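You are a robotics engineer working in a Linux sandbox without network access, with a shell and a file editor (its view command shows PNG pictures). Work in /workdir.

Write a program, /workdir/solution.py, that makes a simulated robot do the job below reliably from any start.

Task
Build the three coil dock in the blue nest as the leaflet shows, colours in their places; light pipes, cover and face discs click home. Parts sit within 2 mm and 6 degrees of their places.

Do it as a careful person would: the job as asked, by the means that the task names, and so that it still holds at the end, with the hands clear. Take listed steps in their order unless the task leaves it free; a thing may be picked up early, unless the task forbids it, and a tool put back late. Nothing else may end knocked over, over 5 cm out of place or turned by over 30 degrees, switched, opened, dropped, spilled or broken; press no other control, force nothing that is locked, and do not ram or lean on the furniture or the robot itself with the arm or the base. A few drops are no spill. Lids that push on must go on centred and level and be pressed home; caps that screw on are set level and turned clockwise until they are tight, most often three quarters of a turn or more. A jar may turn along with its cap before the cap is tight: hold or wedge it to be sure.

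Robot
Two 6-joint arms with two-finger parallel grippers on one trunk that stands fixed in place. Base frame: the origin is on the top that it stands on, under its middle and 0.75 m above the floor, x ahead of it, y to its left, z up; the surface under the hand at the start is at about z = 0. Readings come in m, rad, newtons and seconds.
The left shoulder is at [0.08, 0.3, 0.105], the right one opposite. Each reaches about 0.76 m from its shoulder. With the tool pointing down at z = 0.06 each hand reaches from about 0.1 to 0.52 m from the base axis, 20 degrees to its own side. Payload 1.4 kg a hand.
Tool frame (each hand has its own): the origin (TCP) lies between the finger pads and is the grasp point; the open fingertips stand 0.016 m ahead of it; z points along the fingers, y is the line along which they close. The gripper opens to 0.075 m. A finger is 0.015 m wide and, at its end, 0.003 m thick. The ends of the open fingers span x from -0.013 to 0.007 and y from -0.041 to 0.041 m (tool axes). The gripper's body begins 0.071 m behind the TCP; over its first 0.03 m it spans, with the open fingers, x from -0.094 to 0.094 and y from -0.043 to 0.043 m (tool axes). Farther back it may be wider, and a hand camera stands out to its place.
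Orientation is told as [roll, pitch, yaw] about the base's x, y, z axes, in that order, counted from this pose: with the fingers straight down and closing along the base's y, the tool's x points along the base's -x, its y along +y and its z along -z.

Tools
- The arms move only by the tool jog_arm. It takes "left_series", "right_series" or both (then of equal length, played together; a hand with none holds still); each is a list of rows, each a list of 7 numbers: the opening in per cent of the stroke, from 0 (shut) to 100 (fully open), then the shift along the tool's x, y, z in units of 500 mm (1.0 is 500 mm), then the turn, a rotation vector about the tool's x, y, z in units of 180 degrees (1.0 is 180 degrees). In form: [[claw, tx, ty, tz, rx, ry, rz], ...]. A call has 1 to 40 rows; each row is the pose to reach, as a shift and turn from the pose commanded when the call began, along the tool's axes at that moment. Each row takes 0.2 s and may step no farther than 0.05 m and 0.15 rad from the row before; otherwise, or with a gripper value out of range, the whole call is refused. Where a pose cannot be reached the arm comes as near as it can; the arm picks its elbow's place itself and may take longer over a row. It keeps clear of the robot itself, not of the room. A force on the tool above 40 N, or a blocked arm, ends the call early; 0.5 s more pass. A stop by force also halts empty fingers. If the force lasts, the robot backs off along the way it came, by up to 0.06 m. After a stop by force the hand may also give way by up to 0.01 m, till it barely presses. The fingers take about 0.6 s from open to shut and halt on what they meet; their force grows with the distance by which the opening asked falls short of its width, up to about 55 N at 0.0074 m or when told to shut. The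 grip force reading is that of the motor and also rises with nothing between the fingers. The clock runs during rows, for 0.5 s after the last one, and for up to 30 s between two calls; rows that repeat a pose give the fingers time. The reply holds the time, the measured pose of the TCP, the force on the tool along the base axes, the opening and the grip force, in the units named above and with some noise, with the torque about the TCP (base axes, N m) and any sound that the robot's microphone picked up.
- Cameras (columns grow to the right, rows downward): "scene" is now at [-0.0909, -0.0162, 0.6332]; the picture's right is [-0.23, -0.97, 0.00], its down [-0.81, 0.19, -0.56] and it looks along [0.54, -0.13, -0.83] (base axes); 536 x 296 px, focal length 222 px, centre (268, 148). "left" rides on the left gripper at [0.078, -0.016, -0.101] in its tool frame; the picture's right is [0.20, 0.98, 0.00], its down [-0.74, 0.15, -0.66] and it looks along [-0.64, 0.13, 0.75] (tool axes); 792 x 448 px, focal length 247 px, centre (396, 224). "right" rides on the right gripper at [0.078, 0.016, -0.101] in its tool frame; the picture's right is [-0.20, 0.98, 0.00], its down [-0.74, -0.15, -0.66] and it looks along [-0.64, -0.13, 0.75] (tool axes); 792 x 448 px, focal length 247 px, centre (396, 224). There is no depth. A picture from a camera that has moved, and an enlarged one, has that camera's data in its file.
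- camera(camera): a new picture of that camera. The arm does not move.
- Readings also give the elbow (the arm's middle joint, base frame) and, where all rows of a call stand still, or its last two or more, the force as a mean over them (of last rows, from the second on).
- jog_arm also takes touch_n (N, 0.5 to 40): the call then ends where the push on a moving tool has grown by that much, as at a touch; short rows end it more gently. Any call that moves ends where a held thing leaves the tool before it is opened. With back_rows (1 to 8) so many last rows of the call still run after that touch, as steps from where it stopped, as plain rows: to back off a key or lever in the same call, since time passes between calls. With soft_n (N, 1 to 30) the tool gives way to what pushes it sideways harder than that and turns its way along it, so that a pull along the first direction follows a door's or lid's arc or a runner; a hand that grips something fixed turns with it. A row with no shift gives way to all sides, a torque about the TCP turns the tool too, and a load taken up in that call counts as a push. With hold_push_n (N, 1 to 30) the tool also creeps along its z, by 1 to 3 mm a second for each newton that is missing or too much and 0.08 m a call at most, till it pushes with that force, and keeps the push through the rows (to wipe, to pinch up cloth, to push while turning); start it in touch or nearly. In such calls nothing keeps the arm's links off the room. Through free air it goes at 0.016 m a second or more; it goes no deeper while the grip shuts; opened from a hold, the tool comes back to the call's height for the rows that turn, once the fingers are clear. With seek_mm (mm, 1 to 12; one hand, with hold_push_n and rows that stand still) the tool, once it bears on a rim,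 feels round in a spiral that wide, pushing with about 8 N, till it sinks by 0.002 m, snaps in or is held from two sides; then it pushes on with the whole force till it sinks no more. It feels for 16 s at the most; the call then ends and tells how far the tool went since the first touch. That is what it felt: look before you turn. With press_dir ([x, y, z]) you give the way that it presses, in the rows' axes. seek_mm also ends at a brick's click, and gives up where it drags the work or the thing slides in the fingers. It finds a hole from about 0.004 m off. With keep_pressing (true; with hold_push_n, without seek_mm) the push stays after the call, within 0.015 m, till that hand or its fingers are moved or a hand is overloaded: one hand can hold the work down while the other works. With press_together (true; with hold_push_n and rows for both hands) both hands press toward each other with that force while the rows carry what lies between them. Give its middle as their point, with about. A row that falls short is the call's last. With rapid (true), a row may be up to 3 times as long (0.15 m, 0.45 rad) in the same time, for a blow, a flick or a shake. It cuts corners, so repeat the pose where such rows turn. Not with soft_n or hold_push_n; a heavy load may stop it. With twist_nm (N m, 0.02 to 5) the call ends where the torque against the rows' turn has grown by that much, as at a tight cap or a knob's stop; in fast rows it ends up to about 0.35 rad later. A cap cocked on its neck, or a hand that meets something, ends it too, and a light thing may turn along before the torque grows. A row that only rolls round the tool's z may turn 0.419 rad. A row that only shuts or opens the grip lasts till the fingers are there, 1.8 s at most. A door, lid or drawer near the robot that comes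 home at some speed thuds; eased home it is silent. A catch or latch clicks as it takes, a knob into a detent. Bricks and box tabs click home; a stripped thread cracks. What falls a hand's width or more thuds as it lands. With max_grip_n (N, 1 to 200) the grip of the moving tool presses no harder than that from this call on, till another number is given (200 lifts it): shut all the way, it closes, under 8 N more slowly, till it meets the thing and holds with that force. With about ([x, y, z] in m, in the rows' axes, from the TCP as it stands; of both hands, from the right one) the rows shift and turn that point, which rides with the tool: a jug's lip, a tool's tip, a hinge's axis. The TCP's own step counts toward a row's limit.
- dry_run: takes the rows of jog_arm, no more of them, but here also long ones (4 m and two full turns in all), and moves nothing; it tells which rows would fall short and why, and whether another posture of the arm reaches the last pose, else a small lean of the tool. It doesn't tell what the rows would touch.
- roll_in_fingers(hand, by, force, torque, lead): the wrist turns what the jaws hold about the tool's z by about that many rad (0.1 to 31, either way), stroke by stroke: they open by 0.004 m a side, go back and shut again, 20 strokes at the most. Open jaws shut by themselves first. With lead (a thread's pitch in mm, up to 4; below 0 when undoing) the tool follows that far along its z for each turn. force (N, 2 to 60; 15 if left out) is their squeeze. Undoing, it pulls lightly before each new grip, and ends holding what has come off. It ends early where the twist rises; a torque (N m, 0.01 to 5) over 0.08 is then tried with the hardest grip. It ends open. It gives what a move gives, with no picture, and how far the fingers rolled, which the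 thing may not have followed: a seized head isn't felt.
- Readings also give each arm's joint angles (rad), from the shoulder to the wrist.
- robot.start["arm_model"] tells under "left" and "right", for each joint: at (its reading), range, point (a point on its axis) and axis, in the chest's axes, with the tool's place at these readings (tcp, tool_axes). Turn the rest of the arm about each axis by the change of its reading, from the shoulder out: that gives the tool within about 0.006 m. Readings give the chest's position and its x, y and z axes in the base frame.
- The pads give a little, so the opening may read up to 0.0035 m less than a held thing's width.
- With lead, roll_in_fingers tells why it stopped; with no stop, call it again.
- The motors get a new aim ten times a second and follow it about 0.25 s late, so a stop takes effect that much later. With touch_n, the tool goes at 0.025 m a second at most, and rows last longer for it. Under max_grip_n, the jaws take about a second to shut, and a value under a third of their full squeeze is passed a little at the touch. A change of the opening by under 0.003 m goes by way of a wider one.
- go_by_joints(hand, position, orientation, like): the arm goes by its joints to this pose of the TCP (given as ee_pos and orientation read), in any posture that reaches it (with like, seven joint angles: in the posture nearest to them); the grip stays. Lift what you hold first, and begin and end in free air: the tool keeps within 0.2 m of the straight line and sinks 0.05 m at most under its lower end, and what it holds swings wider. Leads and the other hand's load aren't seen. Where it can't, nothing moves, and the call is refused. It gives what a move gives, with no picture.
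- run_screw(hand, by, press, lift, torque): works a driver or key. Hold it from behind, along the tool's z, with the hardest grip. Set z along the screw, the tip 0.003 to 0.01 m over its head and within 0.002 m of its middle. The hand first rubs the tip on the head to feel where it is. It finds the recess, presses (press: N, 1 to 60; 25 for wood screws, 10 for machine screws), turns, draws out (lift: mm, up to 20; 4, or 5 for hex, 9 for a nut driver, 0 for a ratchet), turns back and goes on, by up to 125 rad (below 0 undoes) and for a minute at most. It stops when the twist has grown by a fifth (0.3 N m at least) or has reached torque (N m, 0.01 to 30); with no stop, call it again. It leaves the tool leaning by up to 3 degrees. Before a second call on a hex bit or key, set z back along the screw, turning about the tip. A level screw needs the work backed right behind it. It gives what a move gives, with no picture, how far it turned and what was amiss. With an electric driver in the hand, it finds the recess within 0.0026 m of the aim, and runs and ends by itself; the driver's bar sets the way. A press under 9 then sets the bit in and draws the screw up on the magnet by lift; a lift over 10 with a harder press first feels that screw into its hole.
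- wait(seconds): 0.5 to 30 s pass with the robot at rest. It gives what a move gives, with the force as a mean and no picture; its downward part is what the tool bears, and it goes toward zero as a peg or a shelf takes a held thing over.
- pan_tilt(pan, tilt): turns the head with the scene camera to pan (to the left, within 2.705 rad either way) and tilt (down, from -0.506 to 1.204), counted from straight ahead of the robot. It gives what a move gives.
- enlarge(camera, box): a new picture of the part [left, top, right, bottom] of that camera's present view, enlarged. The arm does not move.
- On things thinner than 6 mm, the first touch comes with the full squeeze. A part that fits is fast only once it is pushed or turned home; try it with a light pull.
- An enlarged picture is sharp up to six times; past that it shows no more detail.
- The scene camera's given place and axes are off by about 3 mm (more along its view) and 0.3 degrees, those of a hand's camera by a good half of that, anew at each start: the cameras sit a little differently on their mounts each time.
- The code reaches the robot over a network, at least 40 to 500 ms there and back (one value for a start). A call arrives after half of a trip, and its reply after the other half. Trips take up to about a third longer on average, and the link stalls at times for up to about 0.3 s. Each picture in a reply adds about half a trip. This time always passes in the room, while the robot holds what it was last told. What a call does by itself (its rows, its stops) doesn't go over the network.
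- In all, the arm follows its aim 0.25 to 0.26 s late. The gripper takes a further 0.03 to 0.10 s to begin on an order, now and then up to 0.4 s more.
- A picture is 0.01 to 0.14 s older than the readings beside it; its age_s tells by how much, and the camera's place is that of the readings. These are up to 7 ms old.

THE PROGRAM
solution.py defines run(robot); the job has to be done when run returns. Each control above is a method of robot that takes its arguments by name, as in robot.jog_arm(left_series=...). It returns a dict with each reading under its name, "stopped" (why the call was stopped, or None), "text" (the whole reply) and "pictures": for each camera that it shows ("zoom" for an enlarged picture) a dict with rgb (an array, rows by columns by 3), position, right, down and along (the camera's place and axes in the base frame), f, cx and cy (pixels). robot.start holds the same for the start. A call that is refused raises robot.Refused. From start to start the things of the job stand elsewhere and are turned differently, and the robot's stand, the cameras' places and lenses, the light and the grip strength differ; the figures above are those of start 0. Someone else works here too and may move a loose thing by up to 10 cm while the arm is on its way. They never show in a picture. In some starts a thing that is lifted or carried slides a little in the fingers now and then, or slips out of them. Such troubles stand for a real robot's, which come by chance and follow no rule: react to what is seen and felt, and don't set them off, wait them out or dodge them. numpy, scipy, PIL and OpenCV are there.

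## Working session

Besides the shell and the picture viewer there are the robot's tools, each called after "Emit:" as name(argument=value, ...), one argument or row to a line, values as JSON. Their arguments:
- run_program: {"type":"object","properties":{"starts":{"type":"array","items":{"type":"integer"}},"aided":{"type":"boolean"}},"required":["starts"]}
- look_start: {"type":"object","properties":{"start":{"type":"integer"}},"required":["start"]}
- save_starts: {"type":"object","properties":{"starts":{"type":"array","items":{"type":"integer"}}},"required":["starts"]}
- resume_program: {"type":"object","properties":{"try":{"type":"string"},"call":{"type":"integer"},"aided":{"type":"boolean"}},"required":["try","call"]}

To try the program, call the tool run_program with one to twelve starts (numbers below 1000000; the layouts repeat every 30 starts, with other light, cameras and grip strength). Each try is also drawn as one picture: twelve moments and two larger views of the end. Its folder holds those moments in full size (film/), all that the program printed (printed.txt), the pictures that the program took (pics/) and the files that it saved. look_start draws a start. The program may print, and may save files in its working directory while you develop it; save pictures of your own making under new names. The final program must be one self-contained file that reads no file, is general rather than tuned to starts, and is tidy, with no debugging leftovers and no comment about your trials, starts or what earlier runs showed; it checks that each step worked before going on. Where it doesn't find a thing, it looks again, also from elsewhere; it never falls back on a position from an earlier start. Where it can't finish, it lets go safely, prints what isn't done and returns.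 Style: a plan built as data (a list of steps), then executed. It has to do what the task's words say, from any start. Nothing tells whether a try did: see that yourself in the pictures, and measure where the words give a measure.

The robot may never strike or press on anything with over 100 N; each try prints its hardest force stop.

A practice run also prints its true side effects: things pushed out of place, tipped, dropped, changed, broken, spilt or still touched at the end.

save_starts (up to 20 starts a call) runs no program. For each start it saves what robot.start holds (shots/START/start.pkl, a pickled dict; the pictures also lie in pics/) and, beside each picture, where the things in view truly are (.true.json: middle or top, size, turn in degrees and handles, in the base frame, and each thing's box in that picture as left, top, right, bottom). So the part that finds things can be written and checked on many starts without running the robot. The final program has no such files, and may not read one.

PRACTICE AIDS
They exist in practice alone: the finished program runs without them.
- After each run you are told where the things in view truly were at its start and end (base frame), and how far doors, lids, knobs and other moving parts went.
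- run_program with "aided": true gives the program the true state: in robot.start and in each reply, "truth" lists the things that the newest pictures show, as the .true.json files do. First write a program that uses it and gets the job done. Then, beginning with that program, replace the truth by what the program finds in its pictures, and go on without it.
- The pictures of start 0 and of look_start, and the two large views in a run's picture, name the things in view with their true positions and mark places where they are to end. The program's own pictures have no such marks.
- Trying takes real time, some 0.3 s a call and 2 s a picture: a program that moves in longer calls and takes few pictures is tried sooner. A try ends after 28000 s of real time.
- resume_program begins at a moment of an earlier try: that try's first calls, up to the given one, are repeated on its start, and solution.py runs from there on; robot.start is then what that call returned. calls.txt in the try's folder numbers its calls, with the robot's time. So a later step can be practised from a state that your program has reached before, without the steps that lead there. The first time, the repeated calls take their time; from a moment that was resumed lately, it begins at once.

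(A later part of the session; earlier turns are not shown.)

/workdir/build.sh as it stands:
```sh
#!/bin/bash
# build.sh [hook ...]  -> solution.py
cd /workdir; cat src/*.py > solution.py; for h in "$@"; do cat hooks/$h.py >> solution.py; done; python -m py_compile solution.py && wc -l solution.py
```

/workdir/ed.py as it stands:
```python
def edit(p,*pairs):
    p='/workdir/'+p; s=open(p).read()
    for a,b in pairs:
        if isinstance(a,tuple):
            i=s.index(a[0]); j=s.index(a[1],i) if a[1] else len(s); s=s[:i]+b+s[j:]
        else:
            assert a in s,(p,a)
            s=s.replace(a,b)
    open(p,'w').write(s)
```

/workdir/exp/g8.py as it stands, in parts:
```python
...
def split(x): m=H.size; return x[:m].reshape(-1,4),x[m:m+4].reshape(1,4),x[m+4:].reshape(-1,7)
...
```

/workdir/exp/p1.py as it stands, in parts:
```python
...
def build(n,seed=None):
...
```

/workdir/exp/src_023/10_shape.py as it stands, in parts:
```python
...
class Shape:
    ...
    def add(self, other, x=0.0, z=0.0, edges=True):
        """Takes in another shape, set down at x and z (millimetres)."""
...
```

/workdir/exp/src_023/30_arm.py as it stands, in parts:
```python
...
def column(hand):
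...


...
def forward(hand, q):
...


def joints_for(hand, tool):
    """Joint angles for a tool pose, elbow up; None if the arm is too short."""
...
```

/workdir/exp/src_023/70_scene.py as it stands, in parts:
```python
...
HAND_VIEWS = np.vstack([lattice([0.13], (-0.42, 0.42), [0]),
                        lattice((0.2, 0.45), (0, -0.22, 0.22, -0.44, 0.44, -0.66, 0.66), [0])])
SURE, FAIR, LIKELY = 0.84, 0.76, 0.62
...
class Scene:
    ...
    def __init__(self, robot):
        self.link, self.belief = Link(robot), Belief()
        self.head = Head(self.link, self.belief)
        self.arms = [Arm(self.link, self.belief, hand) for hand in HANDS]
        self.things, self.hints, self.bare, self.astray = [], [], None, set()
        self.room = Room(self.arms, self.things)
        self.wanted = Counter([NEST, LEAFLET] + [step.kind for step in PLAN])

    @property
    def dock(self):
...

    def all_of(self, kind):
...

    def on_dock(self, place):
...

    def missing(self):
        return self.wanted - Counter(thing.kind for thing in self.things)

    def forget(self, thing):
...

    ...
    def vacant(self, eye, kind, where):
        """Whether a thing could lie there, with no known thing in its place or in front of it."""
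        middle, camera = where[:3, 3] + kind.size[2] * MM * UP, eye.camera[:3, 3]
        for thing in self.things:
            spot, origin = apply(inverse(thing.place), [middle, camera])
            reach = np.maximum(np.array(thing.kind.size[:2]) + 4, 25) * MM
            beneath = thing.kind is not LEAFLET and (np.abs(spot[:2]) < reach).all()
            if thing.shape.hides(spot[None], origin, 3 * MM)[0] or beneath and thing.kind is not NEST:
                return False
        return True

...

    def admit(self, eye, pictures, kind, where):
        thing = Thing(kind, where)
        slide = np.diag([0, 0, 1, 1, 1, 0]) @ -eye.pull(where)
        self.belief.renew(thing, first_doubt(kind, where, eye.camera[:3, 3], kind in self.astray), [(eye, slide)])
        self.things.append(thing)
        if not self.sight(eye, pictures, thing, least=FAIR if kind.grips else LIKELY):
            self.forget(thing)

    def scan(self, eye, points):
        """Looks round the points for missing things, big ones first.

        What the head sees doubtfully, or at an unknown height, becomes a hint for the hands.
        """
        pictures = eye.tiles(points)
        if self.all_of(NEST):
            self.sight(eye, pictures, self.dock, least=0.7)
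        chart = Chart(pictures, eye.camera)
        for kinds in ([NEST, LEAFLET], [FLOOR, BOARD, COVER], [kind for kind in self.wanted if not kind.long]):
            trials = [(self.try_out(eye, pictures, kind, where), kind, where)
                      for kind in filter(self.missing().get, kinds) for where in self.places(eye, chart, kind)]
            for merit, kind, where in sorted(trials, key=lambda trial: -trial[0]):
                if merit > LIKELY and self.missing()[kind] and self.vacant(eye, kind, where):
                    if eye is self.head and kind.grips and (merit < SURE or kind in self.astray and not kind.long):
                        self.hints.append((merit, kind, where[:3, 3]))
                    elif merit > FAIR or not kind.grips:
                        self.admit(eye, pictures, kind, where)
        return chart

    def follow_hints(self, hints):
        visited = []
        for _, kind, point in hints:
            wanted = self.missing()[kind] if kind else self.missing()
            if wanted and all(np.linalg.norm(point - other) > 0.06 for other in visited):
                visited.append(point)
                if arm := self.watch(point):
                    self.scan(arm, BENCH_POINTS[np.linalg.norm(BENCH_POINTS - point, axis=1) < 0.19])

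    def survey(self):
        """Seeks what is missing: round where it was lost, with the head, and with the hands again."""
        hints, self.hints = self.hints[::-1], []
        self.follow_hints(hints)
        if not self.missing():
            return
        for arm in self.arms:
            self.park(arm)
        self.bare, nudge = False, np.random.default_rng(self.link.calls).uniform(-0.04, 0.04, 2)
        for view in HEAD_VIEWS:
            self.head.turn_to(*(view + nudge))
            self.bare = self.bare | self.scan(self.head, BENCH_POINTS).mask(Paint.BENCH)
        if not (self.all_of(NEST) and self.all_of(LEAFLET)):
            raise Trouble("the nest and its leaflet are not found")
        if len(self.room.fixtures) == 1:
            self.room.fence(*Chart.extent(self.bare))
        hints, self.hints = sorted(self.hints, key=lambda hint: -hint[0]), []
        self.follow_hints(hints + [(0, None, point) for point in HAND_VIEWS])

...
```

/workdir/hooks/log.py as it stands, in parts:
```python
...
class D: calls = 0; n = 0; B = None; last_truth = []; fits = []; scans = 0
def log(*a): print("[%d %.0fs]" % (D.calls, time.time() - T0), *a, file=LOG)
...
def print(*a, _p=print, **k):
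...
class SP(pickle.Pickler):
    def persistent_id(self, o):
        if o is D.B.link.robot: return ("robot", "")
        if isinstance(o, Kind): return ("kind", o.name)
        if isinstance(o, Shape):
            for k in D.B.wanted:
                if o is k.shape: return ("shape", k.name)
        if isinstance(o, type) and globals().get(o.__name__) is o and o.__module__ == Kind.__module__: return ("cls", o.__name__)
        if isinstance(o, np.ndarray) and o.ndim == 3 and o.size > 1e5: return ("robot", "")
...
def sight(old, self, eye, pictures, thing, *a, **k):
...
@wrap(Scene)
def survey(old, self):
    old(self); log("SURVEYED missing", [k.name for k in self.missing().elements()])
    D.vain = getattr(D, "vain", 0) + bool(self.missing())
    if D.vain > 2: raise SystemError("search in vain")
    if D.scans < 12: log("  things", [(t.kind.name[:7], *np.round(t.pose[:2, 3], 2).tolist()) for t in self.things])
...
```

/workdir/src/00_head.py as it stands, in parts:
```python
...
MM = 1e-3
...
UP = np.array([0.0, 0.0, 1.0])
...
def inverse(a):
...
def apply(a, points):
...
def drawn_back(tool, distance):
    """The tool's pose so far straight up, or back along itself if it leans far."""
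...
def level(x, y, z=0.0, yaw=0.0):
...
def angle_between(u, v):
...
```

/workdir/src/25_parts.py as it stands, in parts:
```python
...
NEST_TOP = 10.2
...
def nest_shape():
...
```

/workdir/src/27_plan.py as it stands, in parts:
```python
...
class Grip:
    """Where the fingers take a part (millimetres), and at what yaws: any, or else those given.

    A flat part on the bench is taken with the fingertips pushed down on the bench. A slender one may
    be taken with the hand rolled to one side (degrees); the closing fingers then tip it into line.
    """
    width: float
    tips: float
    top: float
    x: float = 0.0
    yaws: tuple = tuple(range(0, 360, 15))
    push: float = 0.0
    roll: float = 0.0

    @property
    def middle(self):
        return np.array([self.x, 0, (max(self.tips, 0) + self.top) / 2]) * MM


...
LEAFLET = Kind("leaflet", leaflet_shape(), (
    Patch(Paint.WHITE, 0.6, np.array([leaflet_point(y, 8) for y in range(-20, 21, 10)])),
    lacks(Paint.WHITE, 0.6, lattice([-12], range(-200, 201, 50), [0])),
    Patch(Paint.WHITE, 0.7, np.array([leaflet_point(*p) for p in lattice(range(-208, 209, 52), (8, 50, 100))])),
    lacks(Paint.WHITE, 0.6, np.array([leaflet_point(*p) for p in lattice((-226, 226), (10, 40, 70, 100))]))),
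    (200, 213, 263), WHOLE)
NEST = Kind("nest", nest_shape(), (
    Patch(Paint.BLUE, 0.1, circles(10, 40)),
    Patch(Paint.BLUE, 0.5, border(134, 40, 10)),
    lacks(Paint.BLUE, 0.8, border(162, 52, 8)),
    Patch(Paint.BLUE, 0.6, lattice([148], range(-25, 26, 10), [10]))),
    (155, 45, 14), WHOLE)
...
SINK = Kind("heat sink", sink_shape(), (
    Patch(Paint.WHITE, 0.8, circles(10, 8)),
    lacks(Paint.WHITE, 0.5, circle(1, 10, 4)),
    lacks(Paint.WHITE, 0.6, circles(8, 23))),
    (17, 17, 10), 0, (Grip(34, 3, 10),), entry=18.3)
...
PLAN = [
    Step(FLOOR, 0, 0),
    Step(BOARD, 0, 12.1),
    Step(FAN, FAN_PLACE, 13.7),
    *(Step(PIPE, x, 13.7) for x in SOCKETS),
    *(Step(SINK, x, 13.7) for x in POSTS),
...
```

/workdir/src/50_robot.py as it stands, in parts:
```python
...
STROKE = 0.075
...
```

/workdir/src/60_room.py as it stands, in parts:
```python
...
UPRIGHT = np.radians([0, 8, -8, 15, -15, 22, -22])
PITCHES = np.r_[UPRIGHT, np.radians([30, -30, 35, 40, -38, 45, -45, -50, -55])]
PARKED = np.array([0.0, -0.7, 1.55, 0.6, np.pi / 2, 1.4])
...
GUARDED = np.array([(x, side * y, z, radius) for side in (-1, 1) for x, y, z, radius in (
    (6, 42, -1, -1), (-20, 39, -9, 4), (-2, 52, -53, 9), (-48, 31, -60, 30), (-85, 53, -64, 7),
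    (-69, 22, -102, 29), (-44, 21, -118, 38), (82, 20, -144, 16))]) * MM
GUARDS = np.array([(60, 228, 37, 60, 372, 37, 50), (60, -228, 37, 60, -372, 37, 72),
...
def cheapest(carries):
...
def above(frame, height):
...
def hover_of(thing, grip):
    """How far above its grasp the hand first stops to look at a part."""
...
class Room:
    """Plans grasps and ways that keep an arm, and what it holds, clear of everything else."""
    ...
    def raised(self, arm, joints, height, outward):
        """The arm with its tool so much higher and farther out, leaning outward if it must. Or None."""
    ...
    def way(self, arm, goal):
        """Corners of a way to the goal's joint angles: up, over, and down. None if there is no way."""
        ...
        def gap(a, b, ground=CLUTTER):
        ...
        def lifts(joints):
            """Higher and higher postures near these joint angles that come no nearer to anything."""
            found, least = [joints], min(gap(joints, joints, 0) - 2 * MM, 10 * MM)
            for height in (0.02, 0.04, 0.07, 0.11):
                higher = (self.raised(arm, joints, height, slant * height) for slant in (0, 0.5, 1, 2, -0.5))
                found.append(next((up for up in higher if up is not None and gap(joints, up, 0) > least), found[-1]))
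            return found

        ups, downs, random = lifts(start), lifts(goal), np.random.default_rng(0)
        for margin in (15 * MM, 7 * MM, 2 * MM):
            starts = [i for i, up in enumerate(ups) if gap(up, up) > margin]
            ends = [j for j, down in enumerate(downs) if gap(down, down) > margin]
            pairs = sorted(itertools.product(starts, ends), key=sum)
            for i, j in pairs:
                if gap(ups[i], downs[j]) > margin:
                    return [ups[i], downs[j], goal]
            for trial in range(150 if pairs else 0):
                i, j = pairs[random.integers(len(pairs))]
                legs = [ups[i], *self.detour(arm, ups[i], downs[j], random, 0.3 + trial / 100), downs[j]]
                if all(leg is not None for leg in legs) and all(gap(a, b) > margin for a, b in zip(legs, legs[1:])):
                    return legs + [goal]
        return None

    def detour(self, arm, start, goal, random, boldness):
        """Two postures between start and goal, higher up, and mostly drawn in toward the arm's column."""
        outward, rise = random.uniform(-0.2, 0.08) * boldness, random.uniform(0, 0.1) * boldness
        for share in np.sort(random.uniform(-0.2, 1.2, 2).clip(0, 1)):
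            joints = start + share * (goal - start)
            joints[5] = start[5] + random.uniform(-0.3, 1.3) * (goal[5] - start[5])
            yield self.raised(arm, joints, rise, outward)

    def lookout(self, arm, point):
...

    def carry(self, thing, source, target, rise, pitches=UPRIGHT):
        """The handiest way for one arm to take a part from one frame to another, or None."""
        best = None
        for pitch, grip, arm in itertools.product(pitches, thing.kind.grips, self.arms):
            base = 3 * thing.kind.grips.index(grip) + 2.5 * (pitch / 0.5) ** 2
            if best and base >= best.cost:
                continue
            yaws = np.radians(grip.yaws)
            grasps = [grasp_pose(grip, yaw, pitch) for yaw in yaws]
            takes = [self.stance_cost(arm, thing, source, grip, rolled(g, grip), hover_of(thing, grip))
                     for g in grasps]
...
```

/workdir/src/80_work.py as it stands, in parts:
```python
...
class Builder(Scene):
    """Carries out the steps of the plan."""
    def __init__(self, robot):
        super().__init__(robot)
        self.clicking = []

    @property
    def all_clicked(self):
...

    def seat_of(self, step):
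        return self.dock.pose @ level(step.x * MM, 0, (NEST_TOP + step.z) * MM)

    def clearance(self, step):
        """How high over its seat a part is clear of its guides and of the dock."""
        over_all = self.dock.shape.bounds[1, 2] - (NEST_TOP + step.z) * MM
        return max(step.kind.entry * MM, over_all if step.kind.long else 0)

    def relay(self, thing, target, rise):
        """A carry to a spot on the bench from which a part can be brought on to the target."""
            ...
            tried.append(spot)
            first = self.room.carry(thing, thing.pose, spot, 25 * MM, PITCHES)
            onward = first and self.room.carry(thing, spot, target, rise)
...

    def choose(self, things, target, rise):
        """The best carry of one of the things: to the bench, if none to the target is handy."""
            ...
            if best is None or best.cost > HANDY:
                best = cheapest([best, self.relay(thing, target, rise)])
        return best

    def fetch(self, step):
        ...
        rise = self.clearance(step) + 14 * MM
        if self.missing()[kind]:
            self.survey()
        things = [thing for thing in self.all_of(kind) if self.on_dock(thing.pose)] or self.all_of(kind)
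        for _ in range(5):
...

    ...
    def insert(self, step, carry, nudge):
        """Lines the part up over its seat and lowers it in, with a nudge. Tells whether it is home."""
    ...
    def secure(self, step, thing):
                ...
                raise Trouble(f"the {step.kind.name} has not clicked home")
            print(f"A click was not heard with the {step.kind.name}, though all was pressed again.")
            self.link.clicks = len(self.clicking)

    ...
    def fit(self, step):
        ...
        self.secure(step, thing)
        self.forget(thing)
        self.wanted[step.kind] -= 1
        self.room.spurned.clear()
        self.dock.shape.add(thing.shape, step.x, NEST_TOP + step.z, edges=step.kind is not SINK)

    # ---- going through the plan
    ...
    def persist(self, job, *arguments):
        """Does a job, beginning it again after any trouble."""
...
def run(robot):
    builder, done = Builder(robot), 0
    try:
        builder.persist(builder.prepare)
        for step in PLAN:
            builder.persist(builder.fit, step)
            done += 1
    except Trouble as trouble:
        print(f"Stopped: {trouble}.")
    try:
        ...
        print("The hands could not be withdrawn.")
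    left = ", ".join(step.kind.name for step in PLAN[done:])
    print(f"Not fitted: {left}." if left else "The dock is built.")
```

View /workdir/view/a.png

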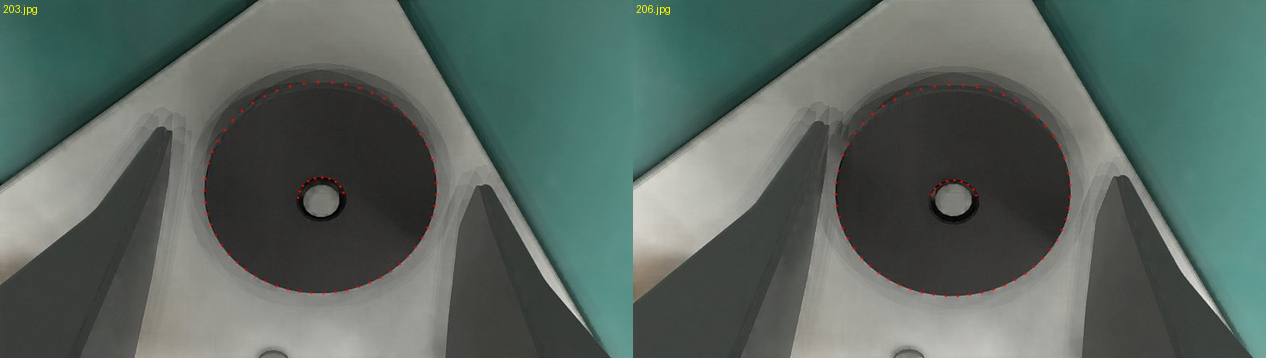

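```bash
cd /workdir && python - <<'E'
import sys; sys.path.insert(0,'/workdir')
from ed import edit
edit('src/60_room.py',
("""    (6, 42, -1, -1), (-20, 39, -9, 4), (-2, 52, -53, 9), (-48, 31, -60, 30), (-85, 53, -64, 7),
    (-69, 22, -102, 29), (-44, 21, -118, 38), (82, 20, -144, 16))]) * MM""",
"""    (6, 42, -1, -1), (-20, 39, -9, 4), (2, 47, -27, 4), (-2, 52, -53, 9), (-48, 31, -60, 30),
    (-85, 53, -64, 7), (-69, 22, -102, 29), (-44, 21, -118, 38), (82, 20, -144, 16))]) * MM"""),
("def carry(self, thing, source, target, rise, pitches=UPRIGHT):","def carry(self, thing, source, target, rise, pitches=UPRIGHT, yaw_step=15):"),
("yaws = np.radians(grip.yaws)","yaws = np.radians(grip.yaws or range(0, 360, yaw_step))"))
edit('src/27_plan.py',("yaws: tuple = tuple(range(0, 360, 15))","yaws: tuple = ()"))
edit('src/80_work.py',
("def relay(self, thing, target, rise):","def relay(self, thing, target, rise, yaw_step=15):"),
("25 * MM, PITCHES)","25 * MM, PITCHES, yaw_step)"),
("""                best = cheapest([best, self.relay(thing, target, rise)])
        return best
""","""                best = cheapest([best, self.relay(thing, target, rise)])
        return best or cheapest(self.relay(thing, target, rise, yaw_step=5) for thing in things)
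"""),
("""        if self.missing()[kind]:
            self.survey()
""","""        if self.missing()[kind]:
            self.survey(kind)
"""),
("""        self.survey()
        self.dock.shape = nest_shape()""","""        self.survey(PLAN[0].kind)
        self.dock.shape = nest_shape()"""),
("""        self.clicking = []

""","""        self.clicking, self.unheard = [], []

"""),
("""            print(f"A click was not heard with the {step.kind.name}, though all was pressed again.")
""","""            self.unheard.append(step.kind.name)
"""),
("""        self.forget(thing)
        self.wanted[step.kind] -= 1
        self.room.spurned.clear()
        self.dock.shape.add(thing.shape, step.x, NEST_TOP + step.z, edges=step.kind is not SINK)
""","""        self.forget(thing)
        self.fitted.append(step)
        self.room.spurned.clear()
        self.dock.shape.add(thing.shape, step.x, NEST_TOP + step.z, edges=step.kind is not SINK)
"""),
("""    def seat_of(self, step):
        return self.dock.pose @ level(step.x * MM, 0, (NEST_TOP + step.z) * MM)

""",""),
("""    builder, done = Builder(robot), 0
""","""    builder = Builder(robot)
"""),
("""            builder.persist(builder.fit, step)
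            done += 1
""","""            builder.persist(builder.fit, step)
"""),
("""    left = ", ".join(step.kind.name for step in PLAN[done:])
    print(f"Not fitted: {left}." if left else "The dock is built.")""",
"""    if builder.unheard:
        print(f"A click stayed owing after the {', '.join(builder.unheard)}: a part may be loose.")
    left = ", ".join(step.kind.name for step in PLAN[len(builder.fitted):])
    print(f"Not fitted: {left}." if left else "All parts are fitted.")"""))
edit('src/70_scene.py',
("""        self.things, self.hints, self.bare, self.astray = [], [], None, set()
        self.room = Room(self.arms, self.things)
        self.wanted = Counter([NEST, LEAFLET] + [step.kind for step in PLAN])
""","""        self.things, self.fitted, self.hints, self.bare, self.astray = [], [], [], None, set()
        self.room = Room(self.arms, self.things)
"""),
("""    def missing(self):
        return self.wanted - Counter(thing.kind for thing in self.things)
""","""    def seat_of(self, step):
        return self.dock.pose @ level(step.x * MM, 0, (NEST_TOP + step.z) * MM)

    def missing(self):
        wanted = Counter([NEST, LEAFLET] + [step.kind for step in PLAN[len(self.fitted):]])
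        return wanted - Counter(thing.kind for thing in self.things)
"""),
("""    def admit(self, eye, pictures, kind, where):
""","""    def admit(self, eye, pictures, kind, where):
        \"\"\"Adds a thing to the known ones, unless it fits badly or is a part that has been fitted.\"\"\"
"""),
("""        if not self.sight(eye, pictures, thing, least=FAIR if kind.grips else LIKELY):
            self.forget(thing)
""","""        if not self.sight(eye, pictures, thing, least=FAIR if kind.grips else LIKELY) or any(
                step.kind is kind and np.linalg.norm((self.seat_of(step) - thing.pose)[:3, 3]) < 0.02
                for step in self.fitted):
            self.forget(thing)
"""),
("[kind for kind in self.wanted if not kind.long]","[kind for kind in self.missing() if not kind.long]"),
("""            wanted = self.missing()[kind] if kind else self.missing()
            if wanted and all(""","""            if self.missing()[kind] and all("""),
("""    def survey(self):
        \"\"\"Seeks what is missing: round where it was lost, with the head, and with the hands again.\"\"\"
""","""    def survey(self, needed):
        \"\"\"Seeks what is missing: round where it was lost, with the head, and with the hands again.

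        Only for the kind that is needed now do the hands go over the whole bench.
        \"\"\"
"""),
("""        if not self.missing():
            return
""","""        if not self.missing()[needed] and self.bare is not None:
            return
"""),
("[(0, None, point) for point in HAND_VIEWS]","[(0, needed, point) for point in HAND_VIEWS]"))
edit('hooks/log.py',("""def survey(old, self):
    old(self); log("SURVEYED missing", [k.name for k in self.missing().elements()])
    D.vain = getattr(D, "vain", 0) + bool(self.missing())""","""def survey(old, self, needed):
    old(self, needed); log("SURVEYED missing", [k.name for k in self.missing().elements()])
    D.vain = getattr(D, "vain", 0) + bool(self.missing()[needed])"""),
("for k in D.B.wanted:","for k in [NEST, LEAFLET] + [s.kind for s in PLAN]:"))
E
grep -n "wanted" src/*.py hooks/*.py
cat > /tmp/h1.py <<'E'
exec(open('/tmp/p1.py').read().split("if __name__")[0])
class FA(Arm):
    q=PARKED
    joints=property(lambda s:s.q)
    def read(s,w): return s.grip.width*MM if s.held else STROKE
H={}
for n in map(int,sys.argv[1:]):
    B,L=build(n)
    if B is None: continue
    for a in B.arms: a.__class__=FA
    out=[]
    for step in PLAN:
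        things=B.all_of(step.kind); target=above(B.seat_of(step),step.kind.drop*MM)
        if things:
            rise=B.clearance(step)+14*MM; c=B.choose(things,target,rise); th=c.thing if c else things[-1]
            if c:
                a=c.arm; a.q=joints_for(a.name,drawn_back(c.source@c.grasp,hover_of(th,c.grip))); th.pose=inverse(c.grasp); th.holder=a; a.held=th; a.grip=c.grip
                t=time.process_time(); w=B.room.way(a,joints_for(a.name,drawn_back(c.target@c.grasp,rise if B.on_dock(c.target) else .02))); t=time.process_time()-t
                if w is not None:
                    C=np.array([a.q,*w]); ln=np.linalg.norm(np.abs(np.diff(C,axis=0))/(0.05, 0.05, 0.06, 0.08, 0.08, 0.1),axis=1)+1e-6; al=np.r_[0,np.cumsum(ln)]
                    P=np.array([np.interp(np.linspace(0,al[-1],40),al,x) for x in C.T]).T; z=np.array([(forward(a.name,q)@th.pose)[2,3] for q in P])*1000
                    H.setdefault(step.kind.name.split()[-1],[]).append((z.mean(),z.max(),al[-1],t))
                else: print(n,step.kind.name,'no way')
                a.held=None; a.q=PARKED
            B.things.remove(th)
        B.dock.shape.add(step.kind.shape,step.x,NEST_TOP+step.z)
for k,v in H.items(): print(k,len(v),'mean z, max z, rows, cpu',np.mean(v,0).round(1),'worst',np.max(v,0).round(1))
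E
time python /tmp/h1.py 0 1 2 3 4 5 6 7
```

```text
src/70_scene.py:61:        wanted = Counter([NEST, LEAFLET] + [step.kind for step in PLAN[len(self.fitted):]])
src/70_scene.py:62:        return wanted - Counter(thing.kind for thing in self.things)
floor 6 mean z, max z, rows, cpu [76.1 97.4 52.8  0.6] worst [ 97.7 122.9  64.    1. ]
board 6 mean z, max z, rows, cpu [66.9 77.5 28.   0.1] worst [70.5 79.3 28.6  0.1]
fan 6 mean z, max z, rows, cpu [62.3 73.3 36.4  0.1] worst [77.2 96.6 50.1  0.1]
pipe 11 mean z, max z, rows, cpu [60.2 66.  22.3  0.1] worst [65.1 71.9 32.1  0.1]
sink 18 mean z, max z, rows, cpu [63.4 77.2 26.5  0.1] worst [69.9 96.1 48.4  0.2]
ferrite 18 mean z, max z, rows, cpu [74.5 82.2 32.9  0.1] worst [81.3 91.9 41.2  0.1]
coil 18 mean z, max z, rows, cpu [72.3 80.4 32.9  0.1] worst [79.1 88.2 45.6  0.1]
cover 6 mean z, max z, rows, cpu [ 92.5 115.2  46.2   0.2] worst [133.  198.5  69.7   0.5]
disc 7 mean z, max z, rows, cpu [66.6 83.4 31.7  0.1] worst [ 96.3 121.5  44.4   0.1]
real	1m10.748s
user	1m10.698s
sys	0m0.107s
```

```bash
cd /workdir && python - <<'E'
import sys; sys.path.insert(0,'/workdir')
from ed import edit
edit('src/60_room.py',
("""        ups, downs, random = lifts(start), lifts(goal), np.random.default_rng(0)
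""","""        def lowered(legs):
            \"\"\"A part is carried low, so that it does not fall far if it slips.\"\"\"
            spots = [legs[0]]
            for a, b in zip(legs, legs[1:]):
                spots += list(np.linspace(a, b, 2 + int(np.abs(b - a).max() / 0.25))[1:])
            for drop, k in itertools.product((0.04, 0.02, 0.02, 0.01, 0.005), range(1, len(spots) - 1)):
                low = self.raised(arm, spots[k], -drop, 0)
                if low is not None and min(gap(spots[k - 1], low), gap(low, spots[k + 1])) > 15 * MM:
                    spots[k] = low
            return spots

        ups, downs, random = lifts(start), lifts(goal), np.random.default_rng(0)
"""),
("""            for i, j in pairs:
                if gap(ups[i], downs[j]) > margin:
                    return [ups[i], downs[j], goal]
            for trial in range(150 if pairs else 0):
                i, j = pairs[random.integers(len(pairs))]
                legs = [ups[i], *self.detour(arm, ups[i], downs[j], random, 0.3 + trial / 100), downs[j]]
                if all(leg is not None for leg in legs) and all(gap(a, b) > margin for a, b in zip(legs, legs[1:])):
                    return legs + [goal]
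""","""            for trial in range(-len(pairs), 150 if pairs else 0):
                i, j = pairs[trial if trial < 0 else random.integers(len(pairs))]
                detour = self.detour(arm, ups[i], downs[j], random, 0.3 + trial / 100) if trial >= 0 else []
                legs = [ups[i], *detour, downs[j]]
                if all(leg is not None for leg in legs) and all(gap(a, b) > margin for a, b in zip(legs, legs[1:])):
                    return [*(lowered(legs) if arm.held else legs), goal]
"""))
E
time python /tmp/h1.py 0 1 2 3 4 5 6 7
```

```text
floor 6 mean z, max z, rows, cpu [50.6 91.6 54.9  1.3] worst [ 53.8 111.9  66.5   1.9]
board 6 mean z, max z, rows, cpu [57.5 75.5 28.2  0.3] worst [60.  76.  28.8  0.3]
fan 6 mean z, max z, rows, cpu [47.8 63.  37.1  0.3] worst [57.5 79.7 50.5  0.4]
pipe 11 mean z, max z, rows, cpu [49.  62.7 22.7  0.3] worst [52.1 68.  32.6  0.4]
sink 18 mean z, max z, rows, cpu [52.9 75.5 27.   0.3] worst [57.4 95.1 49.7  0.7]
ferrite 18 mean z, max z, rows, cpu [60.7 75.5 33.4  0.3] worst [66.6 78.2 42.   0.5]
coil 18 mean z, max z, rows, cpu [57.3 76.7 33.5  0.4] worst [61.7 77.8 46.3  0.6]
cover 6 mean z, max z, rows, cpu [65.4 98.7 50.3  0.6] worst [ 89.9 154.4  79.7   1.3]
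disc 7 mean z, max z, rows, cpu [54.2 76.7 32.5  0.3] worst [60.8 88.  46.3  0.5]
real	1m40.944s
user	1m40.670s
sys	0m0.074s
```

```bash
cd /workdir && python - <<'E'
import sys; sys.path.insert(0,'/workdir')
from ed import edit
edit('src/60_room.py',
("""        ups, downs, random = lifts(start), lifts(goal), np.random.default_rng(0)
        for margin in (15 * MM, 7 * MM, 2 * MM):
            starts = [i for i, up in enumerate(ups) if gap(up, up) > margin]
            ends = [j for j, down in enumerate(downs) if gap(down, down) > margin]
            pairs = sorted(itertools.product(starts, ends), key=sum)
            for trial in range(-len(pairs), 150 if pairs else 0):
                i, j = pairs[trial if trial < 0 else random.integers(len(pairs))]
                detour = self.detour(arm, ups[i], downs[j], random, 0.3 + trial / 100) if trial >= 0 else []
                legs = [ups[i], *detour, downs[j]]
                if all(leg is not None for leg in legs) and all(gap(a, b) > margin for a, b in zip(legs, legs[1:])):
""","""        ups, downs, random = lifts(start), lifts(goal), np.random.default_rng(0)
        for margin in (15 * MM, 7 * MM, 2 * MM):
            starts = [i for i, up in enumerate(ups) if gap(up, up) > margin]
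            ends = [j for j, down in enumerate(downs) if gap(down, down) > margin]
            pairs = [(ups[i], downs[j]) for i, j in sorted(itertools.product(starts, ends), key=sum)]
            detours = (self.detour(arm, *random.choice(pairs), random, boldness)
                       for boldness in np.linspace(0.3, 1.8, 150) if pairs)
            for legs in itertools.chain(pairs, filter(None, detours)):
                if all(gap(a, b) > margin for a, b in zip(legs, legs[1:])):
"""),
("""        \"\"\"Two postures between start and goal, higher up, and mostly drawn in toward the arm's column.\"\"\"
        outward, rise = random.uniform(-0.2, 0.08) * boldness, random.uniform(0, 0.1) * boldness
""","""        \"\"\"A way by two more postures, higher up and mostly drawn in toward the arm's column. Or None.\"\"\"
        outward, rise, corners = random.uniform(-0.2, 0.08) * boldness, random.uniform(0, 0.1) * boldness, []
"""),
("""            yield self.raised(arm, joints, rise, outward)
""","""            corners.append(self.raised(arm, joints, rise, outward))
        return None if any(corner is None for corner in corners) else [start, *corners, goal]
"""))
E
time python /tmp/h1.py 0 1 2 3; grep -n "TAKE\|PRINT\|DROP\|try .*pipe\|SURVEY" runs/026_start1003/log.txt | sed -n 22,70p | cut -d: -f2- | cut -c1-130
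```

```text
floor 3 mean z, max z, rows, cpu [48.1 72.6 48.1  0.7] worst [ 53.2 111.5  64.7   1.2]
board 3 mean z, max z, rows, cpu [56.7 75.6 27.6  0.3] worst [57.3 76.  28.1  0.3]
fan 3 mean z, max z, rows, cpu [49.5 66.5 32.   0.3] worst [57.5 79.7 36.8  0.3]
pipe 4 mean z, max z, rows, cpu [50.4 62.9 16.8  0.1] worst [52.1 63.5 25.4  0.3]
sink 9 mean z, max z, rows, cpu [52.9 75.  24.8  0.2] worst [57.4 75.9 34.1  0.5]
ferrite 9 mean z, max z, rows, cpu [59.9 75.2 35.2  0.3] worst [65.8 75.9 42.   0.5]
coil 9 mean z, max z, rows, cpu [57.3 77.  33.   0.3] worst [61.3 77.8 42.7  0.5]
cover 3 mean z, max z, rows, cpu [ 74.9 119.3  60.7   0.7] worst [ 89.9 154.4  79.7   1.1]
disc 5 mean z, max z, rows, cpu [56.7 77.8 28.5  0.2] worst [60.8 80.8 45.8  0.3]
[215 575s]   try scene light pipe [ 0.19 -0.07] yaw 0 0.64
[215 575s]   try scene light pipe [ 0.19 -0.05] yaw 0 0.66
[215 576s]   try scene light pipe [0.37 0.67] yaw 0 0.71
[215 576s]   try scene light pipe [0.33 0.04] yaw 0 0.87
[229 587s]   try scene light pipe [ 0.19 -0.07] yaw 0 0.65
[229 587s]   try scene light pipe [ 0.19 -0.06] yaw 0 0.65
[229 587s]   try scene light pipe [0.28 0.2 ] yaw 0 0.58
[229 587s]   try scene light pipe [0.26 0.2 ] yaw 0 0.60
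[229 587s]   try scene light pipe [0.33 0.03] yaw 0 0.86
[236 604s]   try left light pipe [ 0.19 -0.06] yaw 0 0.79
[236 604s]   try left light pipe [ 0.2  -0.05] yaw 0 0.79
[236 605s] SURVEYED missing []
[236 607s] TAKE light pipe [0.195, -0.052, 0.005] tilt 10 to [0.298, 0.012, 0.024] right grip 0 cost 0.4 pitch -0 yaw 60 -> 149
[242 629s] PRINT Trouble: the light pipe is not where it was seen.
[251 643s]   try right light pipe [ 0.19 -0.07] yaw 0 0.71
[251 644s]   try right light pipe [ 0.19 -0.06] yaw 0 0.71
[267 664s]   try scene light pipe [ 0.19 -0.07] yaw 0 0.67
[267 664s]   try scene light pipe [ 0.19 -0.05] yaw 0 0.65
[267 665s]   try scene light pipe [0.37 0.67] yaw 0 0.71
[267 665s]   try scene light pipe [0.29 0.2 ] yaw 0 0.67
[267 665s]   try scene light pipe [0.23 0.2 ] yaw 0 0.69
[267 665s]   try scene light pipe [0.33 0.04] yaw 0 0.88
[281 679s]   try scene light pipe [ 0.19 -0.05] yaw 0 0.63
[281 679s]   try scene light pipe [ 0.19 -0.07] yaw 0 0.65
[281 679s]   try scene light pipe [0.28 0.2 ] yaw 0 0.58
[281 679s]   try scene light pipe [0.33 0.03] yaw 0 0.86
[287 695s]   try left light pipe [ 0.2  -0.06] yaw 0 0.79
[287 695s]   try left light pipe [ 0.2  -0.05] yaw 0 0.78
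[287 695s]   try left light pipe [0.33 0.05] yaw 0 0.80
[287 696s] SURVEYED missing []
[287 698s] TAKE light pipe [0.195, -0.053, 0.004] tilt 11 to [0.299, 0.011, 0.024] right grip 0 cost 0.5 pitch -0 yaw 90 -> 149
[293 721s] PRINT Trouble: the light pipe is not where it was seen.
[302 734s]   try right light pipe [ 0.19 -0.07] yaw 0 0.72
[302 734s]   try right light pipe [ 0.19 -0.06] yaw 0 0.70
[318 754s]   try scene light pipe [ 0.19 -0.07] yaw 0 0.66
[318 754s]   try scene light pipe [ 0.19 -0.05] yaw 0 0.68
[318 754s]   try scene light pipe [0.27 0.2 ] yaw 0 0.70
[318 754s]   try scene light pipe [0.37 0.67] yaw 0 0.70
[318 754s]   try scene light pipe [0.33 0.04] yaw 0 0.86
[332 766s]   try scene light pipe [ 0.19 -0.07] yaw 0 0.64
[332 766s]   try scene light pipe [ 0.19 -0.05] yaw 0 0.66
[332 766s]   try scene light pipe [0.27 0.2 ] yaw 0 0.63
[332 767s]   try scene light pipe [0.33 0.03] yaw 0 0.87
[339 781s]   try left light pipe [ 0.19 -0.06] yaw 0 0.78
[339 781s]   try left light pipe [0.33 0.05] yaw 0 0.80
[339 781s] SURVEYED missing []
[339 783s] TAKE light pipe [0.349, 0.04, 0.019] tilt 3 to [0.299, 0.011, 0.024] left grip 0 cost 0.6 pitch -0 yaw -120 -> -121
[341 794s] TAKE light pipe [0.356, 0.036, 0.006] tilt 1 to [0.299, 0.011, 0.024] left grip 0 cost 0.8 pitch -0 yaw -30 -> 14
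[362 854s] TAKE light pipe [0.406, 0.034, -0.0] tilt 0 to [0.299, -0.063, 0.024] left grip 0 cost 0.7 pitch -0 yaw -136 -> -166
real	0m41.127s
user	0m41.149s
sys	0m0.080s
```

```bash
cd /workdir && python - <<'E'
import sys; sys.path.insert(0,'/workdir')
from ed import edit
edit('src/70_scene.py',
("""        \"\"\"Adds a thing to the known ones, unless it fits badly or is a part that has been fitted.\"\"\"
""",""),
("""        if not self.sight(eye, pictures, thing, least=FAIR if kind.grips else LIKELY) or any(
                step.kind is kind and np.linalg.norm((self.seat_of(step) - thing.pose)[:3, 3]) < 0.02
                for step in self.fitted):
""","""        if not self.sight(eye, pictures, thing, least=FAIR if kind.grips else LIKELY):
"""),
("""        \"\"\"Whether a thing could lie there, with no known thing in its place or in front of it.\"\"\"
        middle, camera = where[:3, 3] + kind.size[2] * MM * UP, eye.camera[:3, 3]
        for thing in self.things:
            spot, origin = apply(inverse(thing.place), [middle, camera])
""","""        \"\"\"Whether a thing could lie there: no known thing is in its place or in front of it,
        and no other of its kind, loose or fitted, is in line with it.
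        \"\"\"
        height, camera = kind.size[2] * MM * UP, eye.camera[:3, 3]
        top = where[:3, 3] + height
        for place in [t.place for t in self.all_of(kind)] + [self.seat_of(s) for s in self.fitted if s.kind is kind]:
            ray = place[:3, 3] + height - camera
            if angle_between(top - camera, ray) * np.linalg.norm(ray) < 0.7 * max(kind.size[1:]) * MM:
                return False
        for thing in self.things:
            spot, origin = apply(inverse(thing.place), [top, camera])
"""))
E
./build.sh log
python /tmp/s2.py 30 33 36 39 2>&1 | cut -c1-200
```

```text
2350 solution.py
30 21s miss [] unk [] err 2.0 4.4 hints []
36 22s miss ['cover'] unk [] err 2.8 4.2 hints [(0.63, 'cover', [0.46, 0.5])]
39 23s miss ['light pipe'] unk [] err 1.6 4.4 hints [(0.66, 'light pipe', [0.36, 0.63]), (0.65, 'light pipe', [0.2, -0.0])]
peak MB 220.6328125
```

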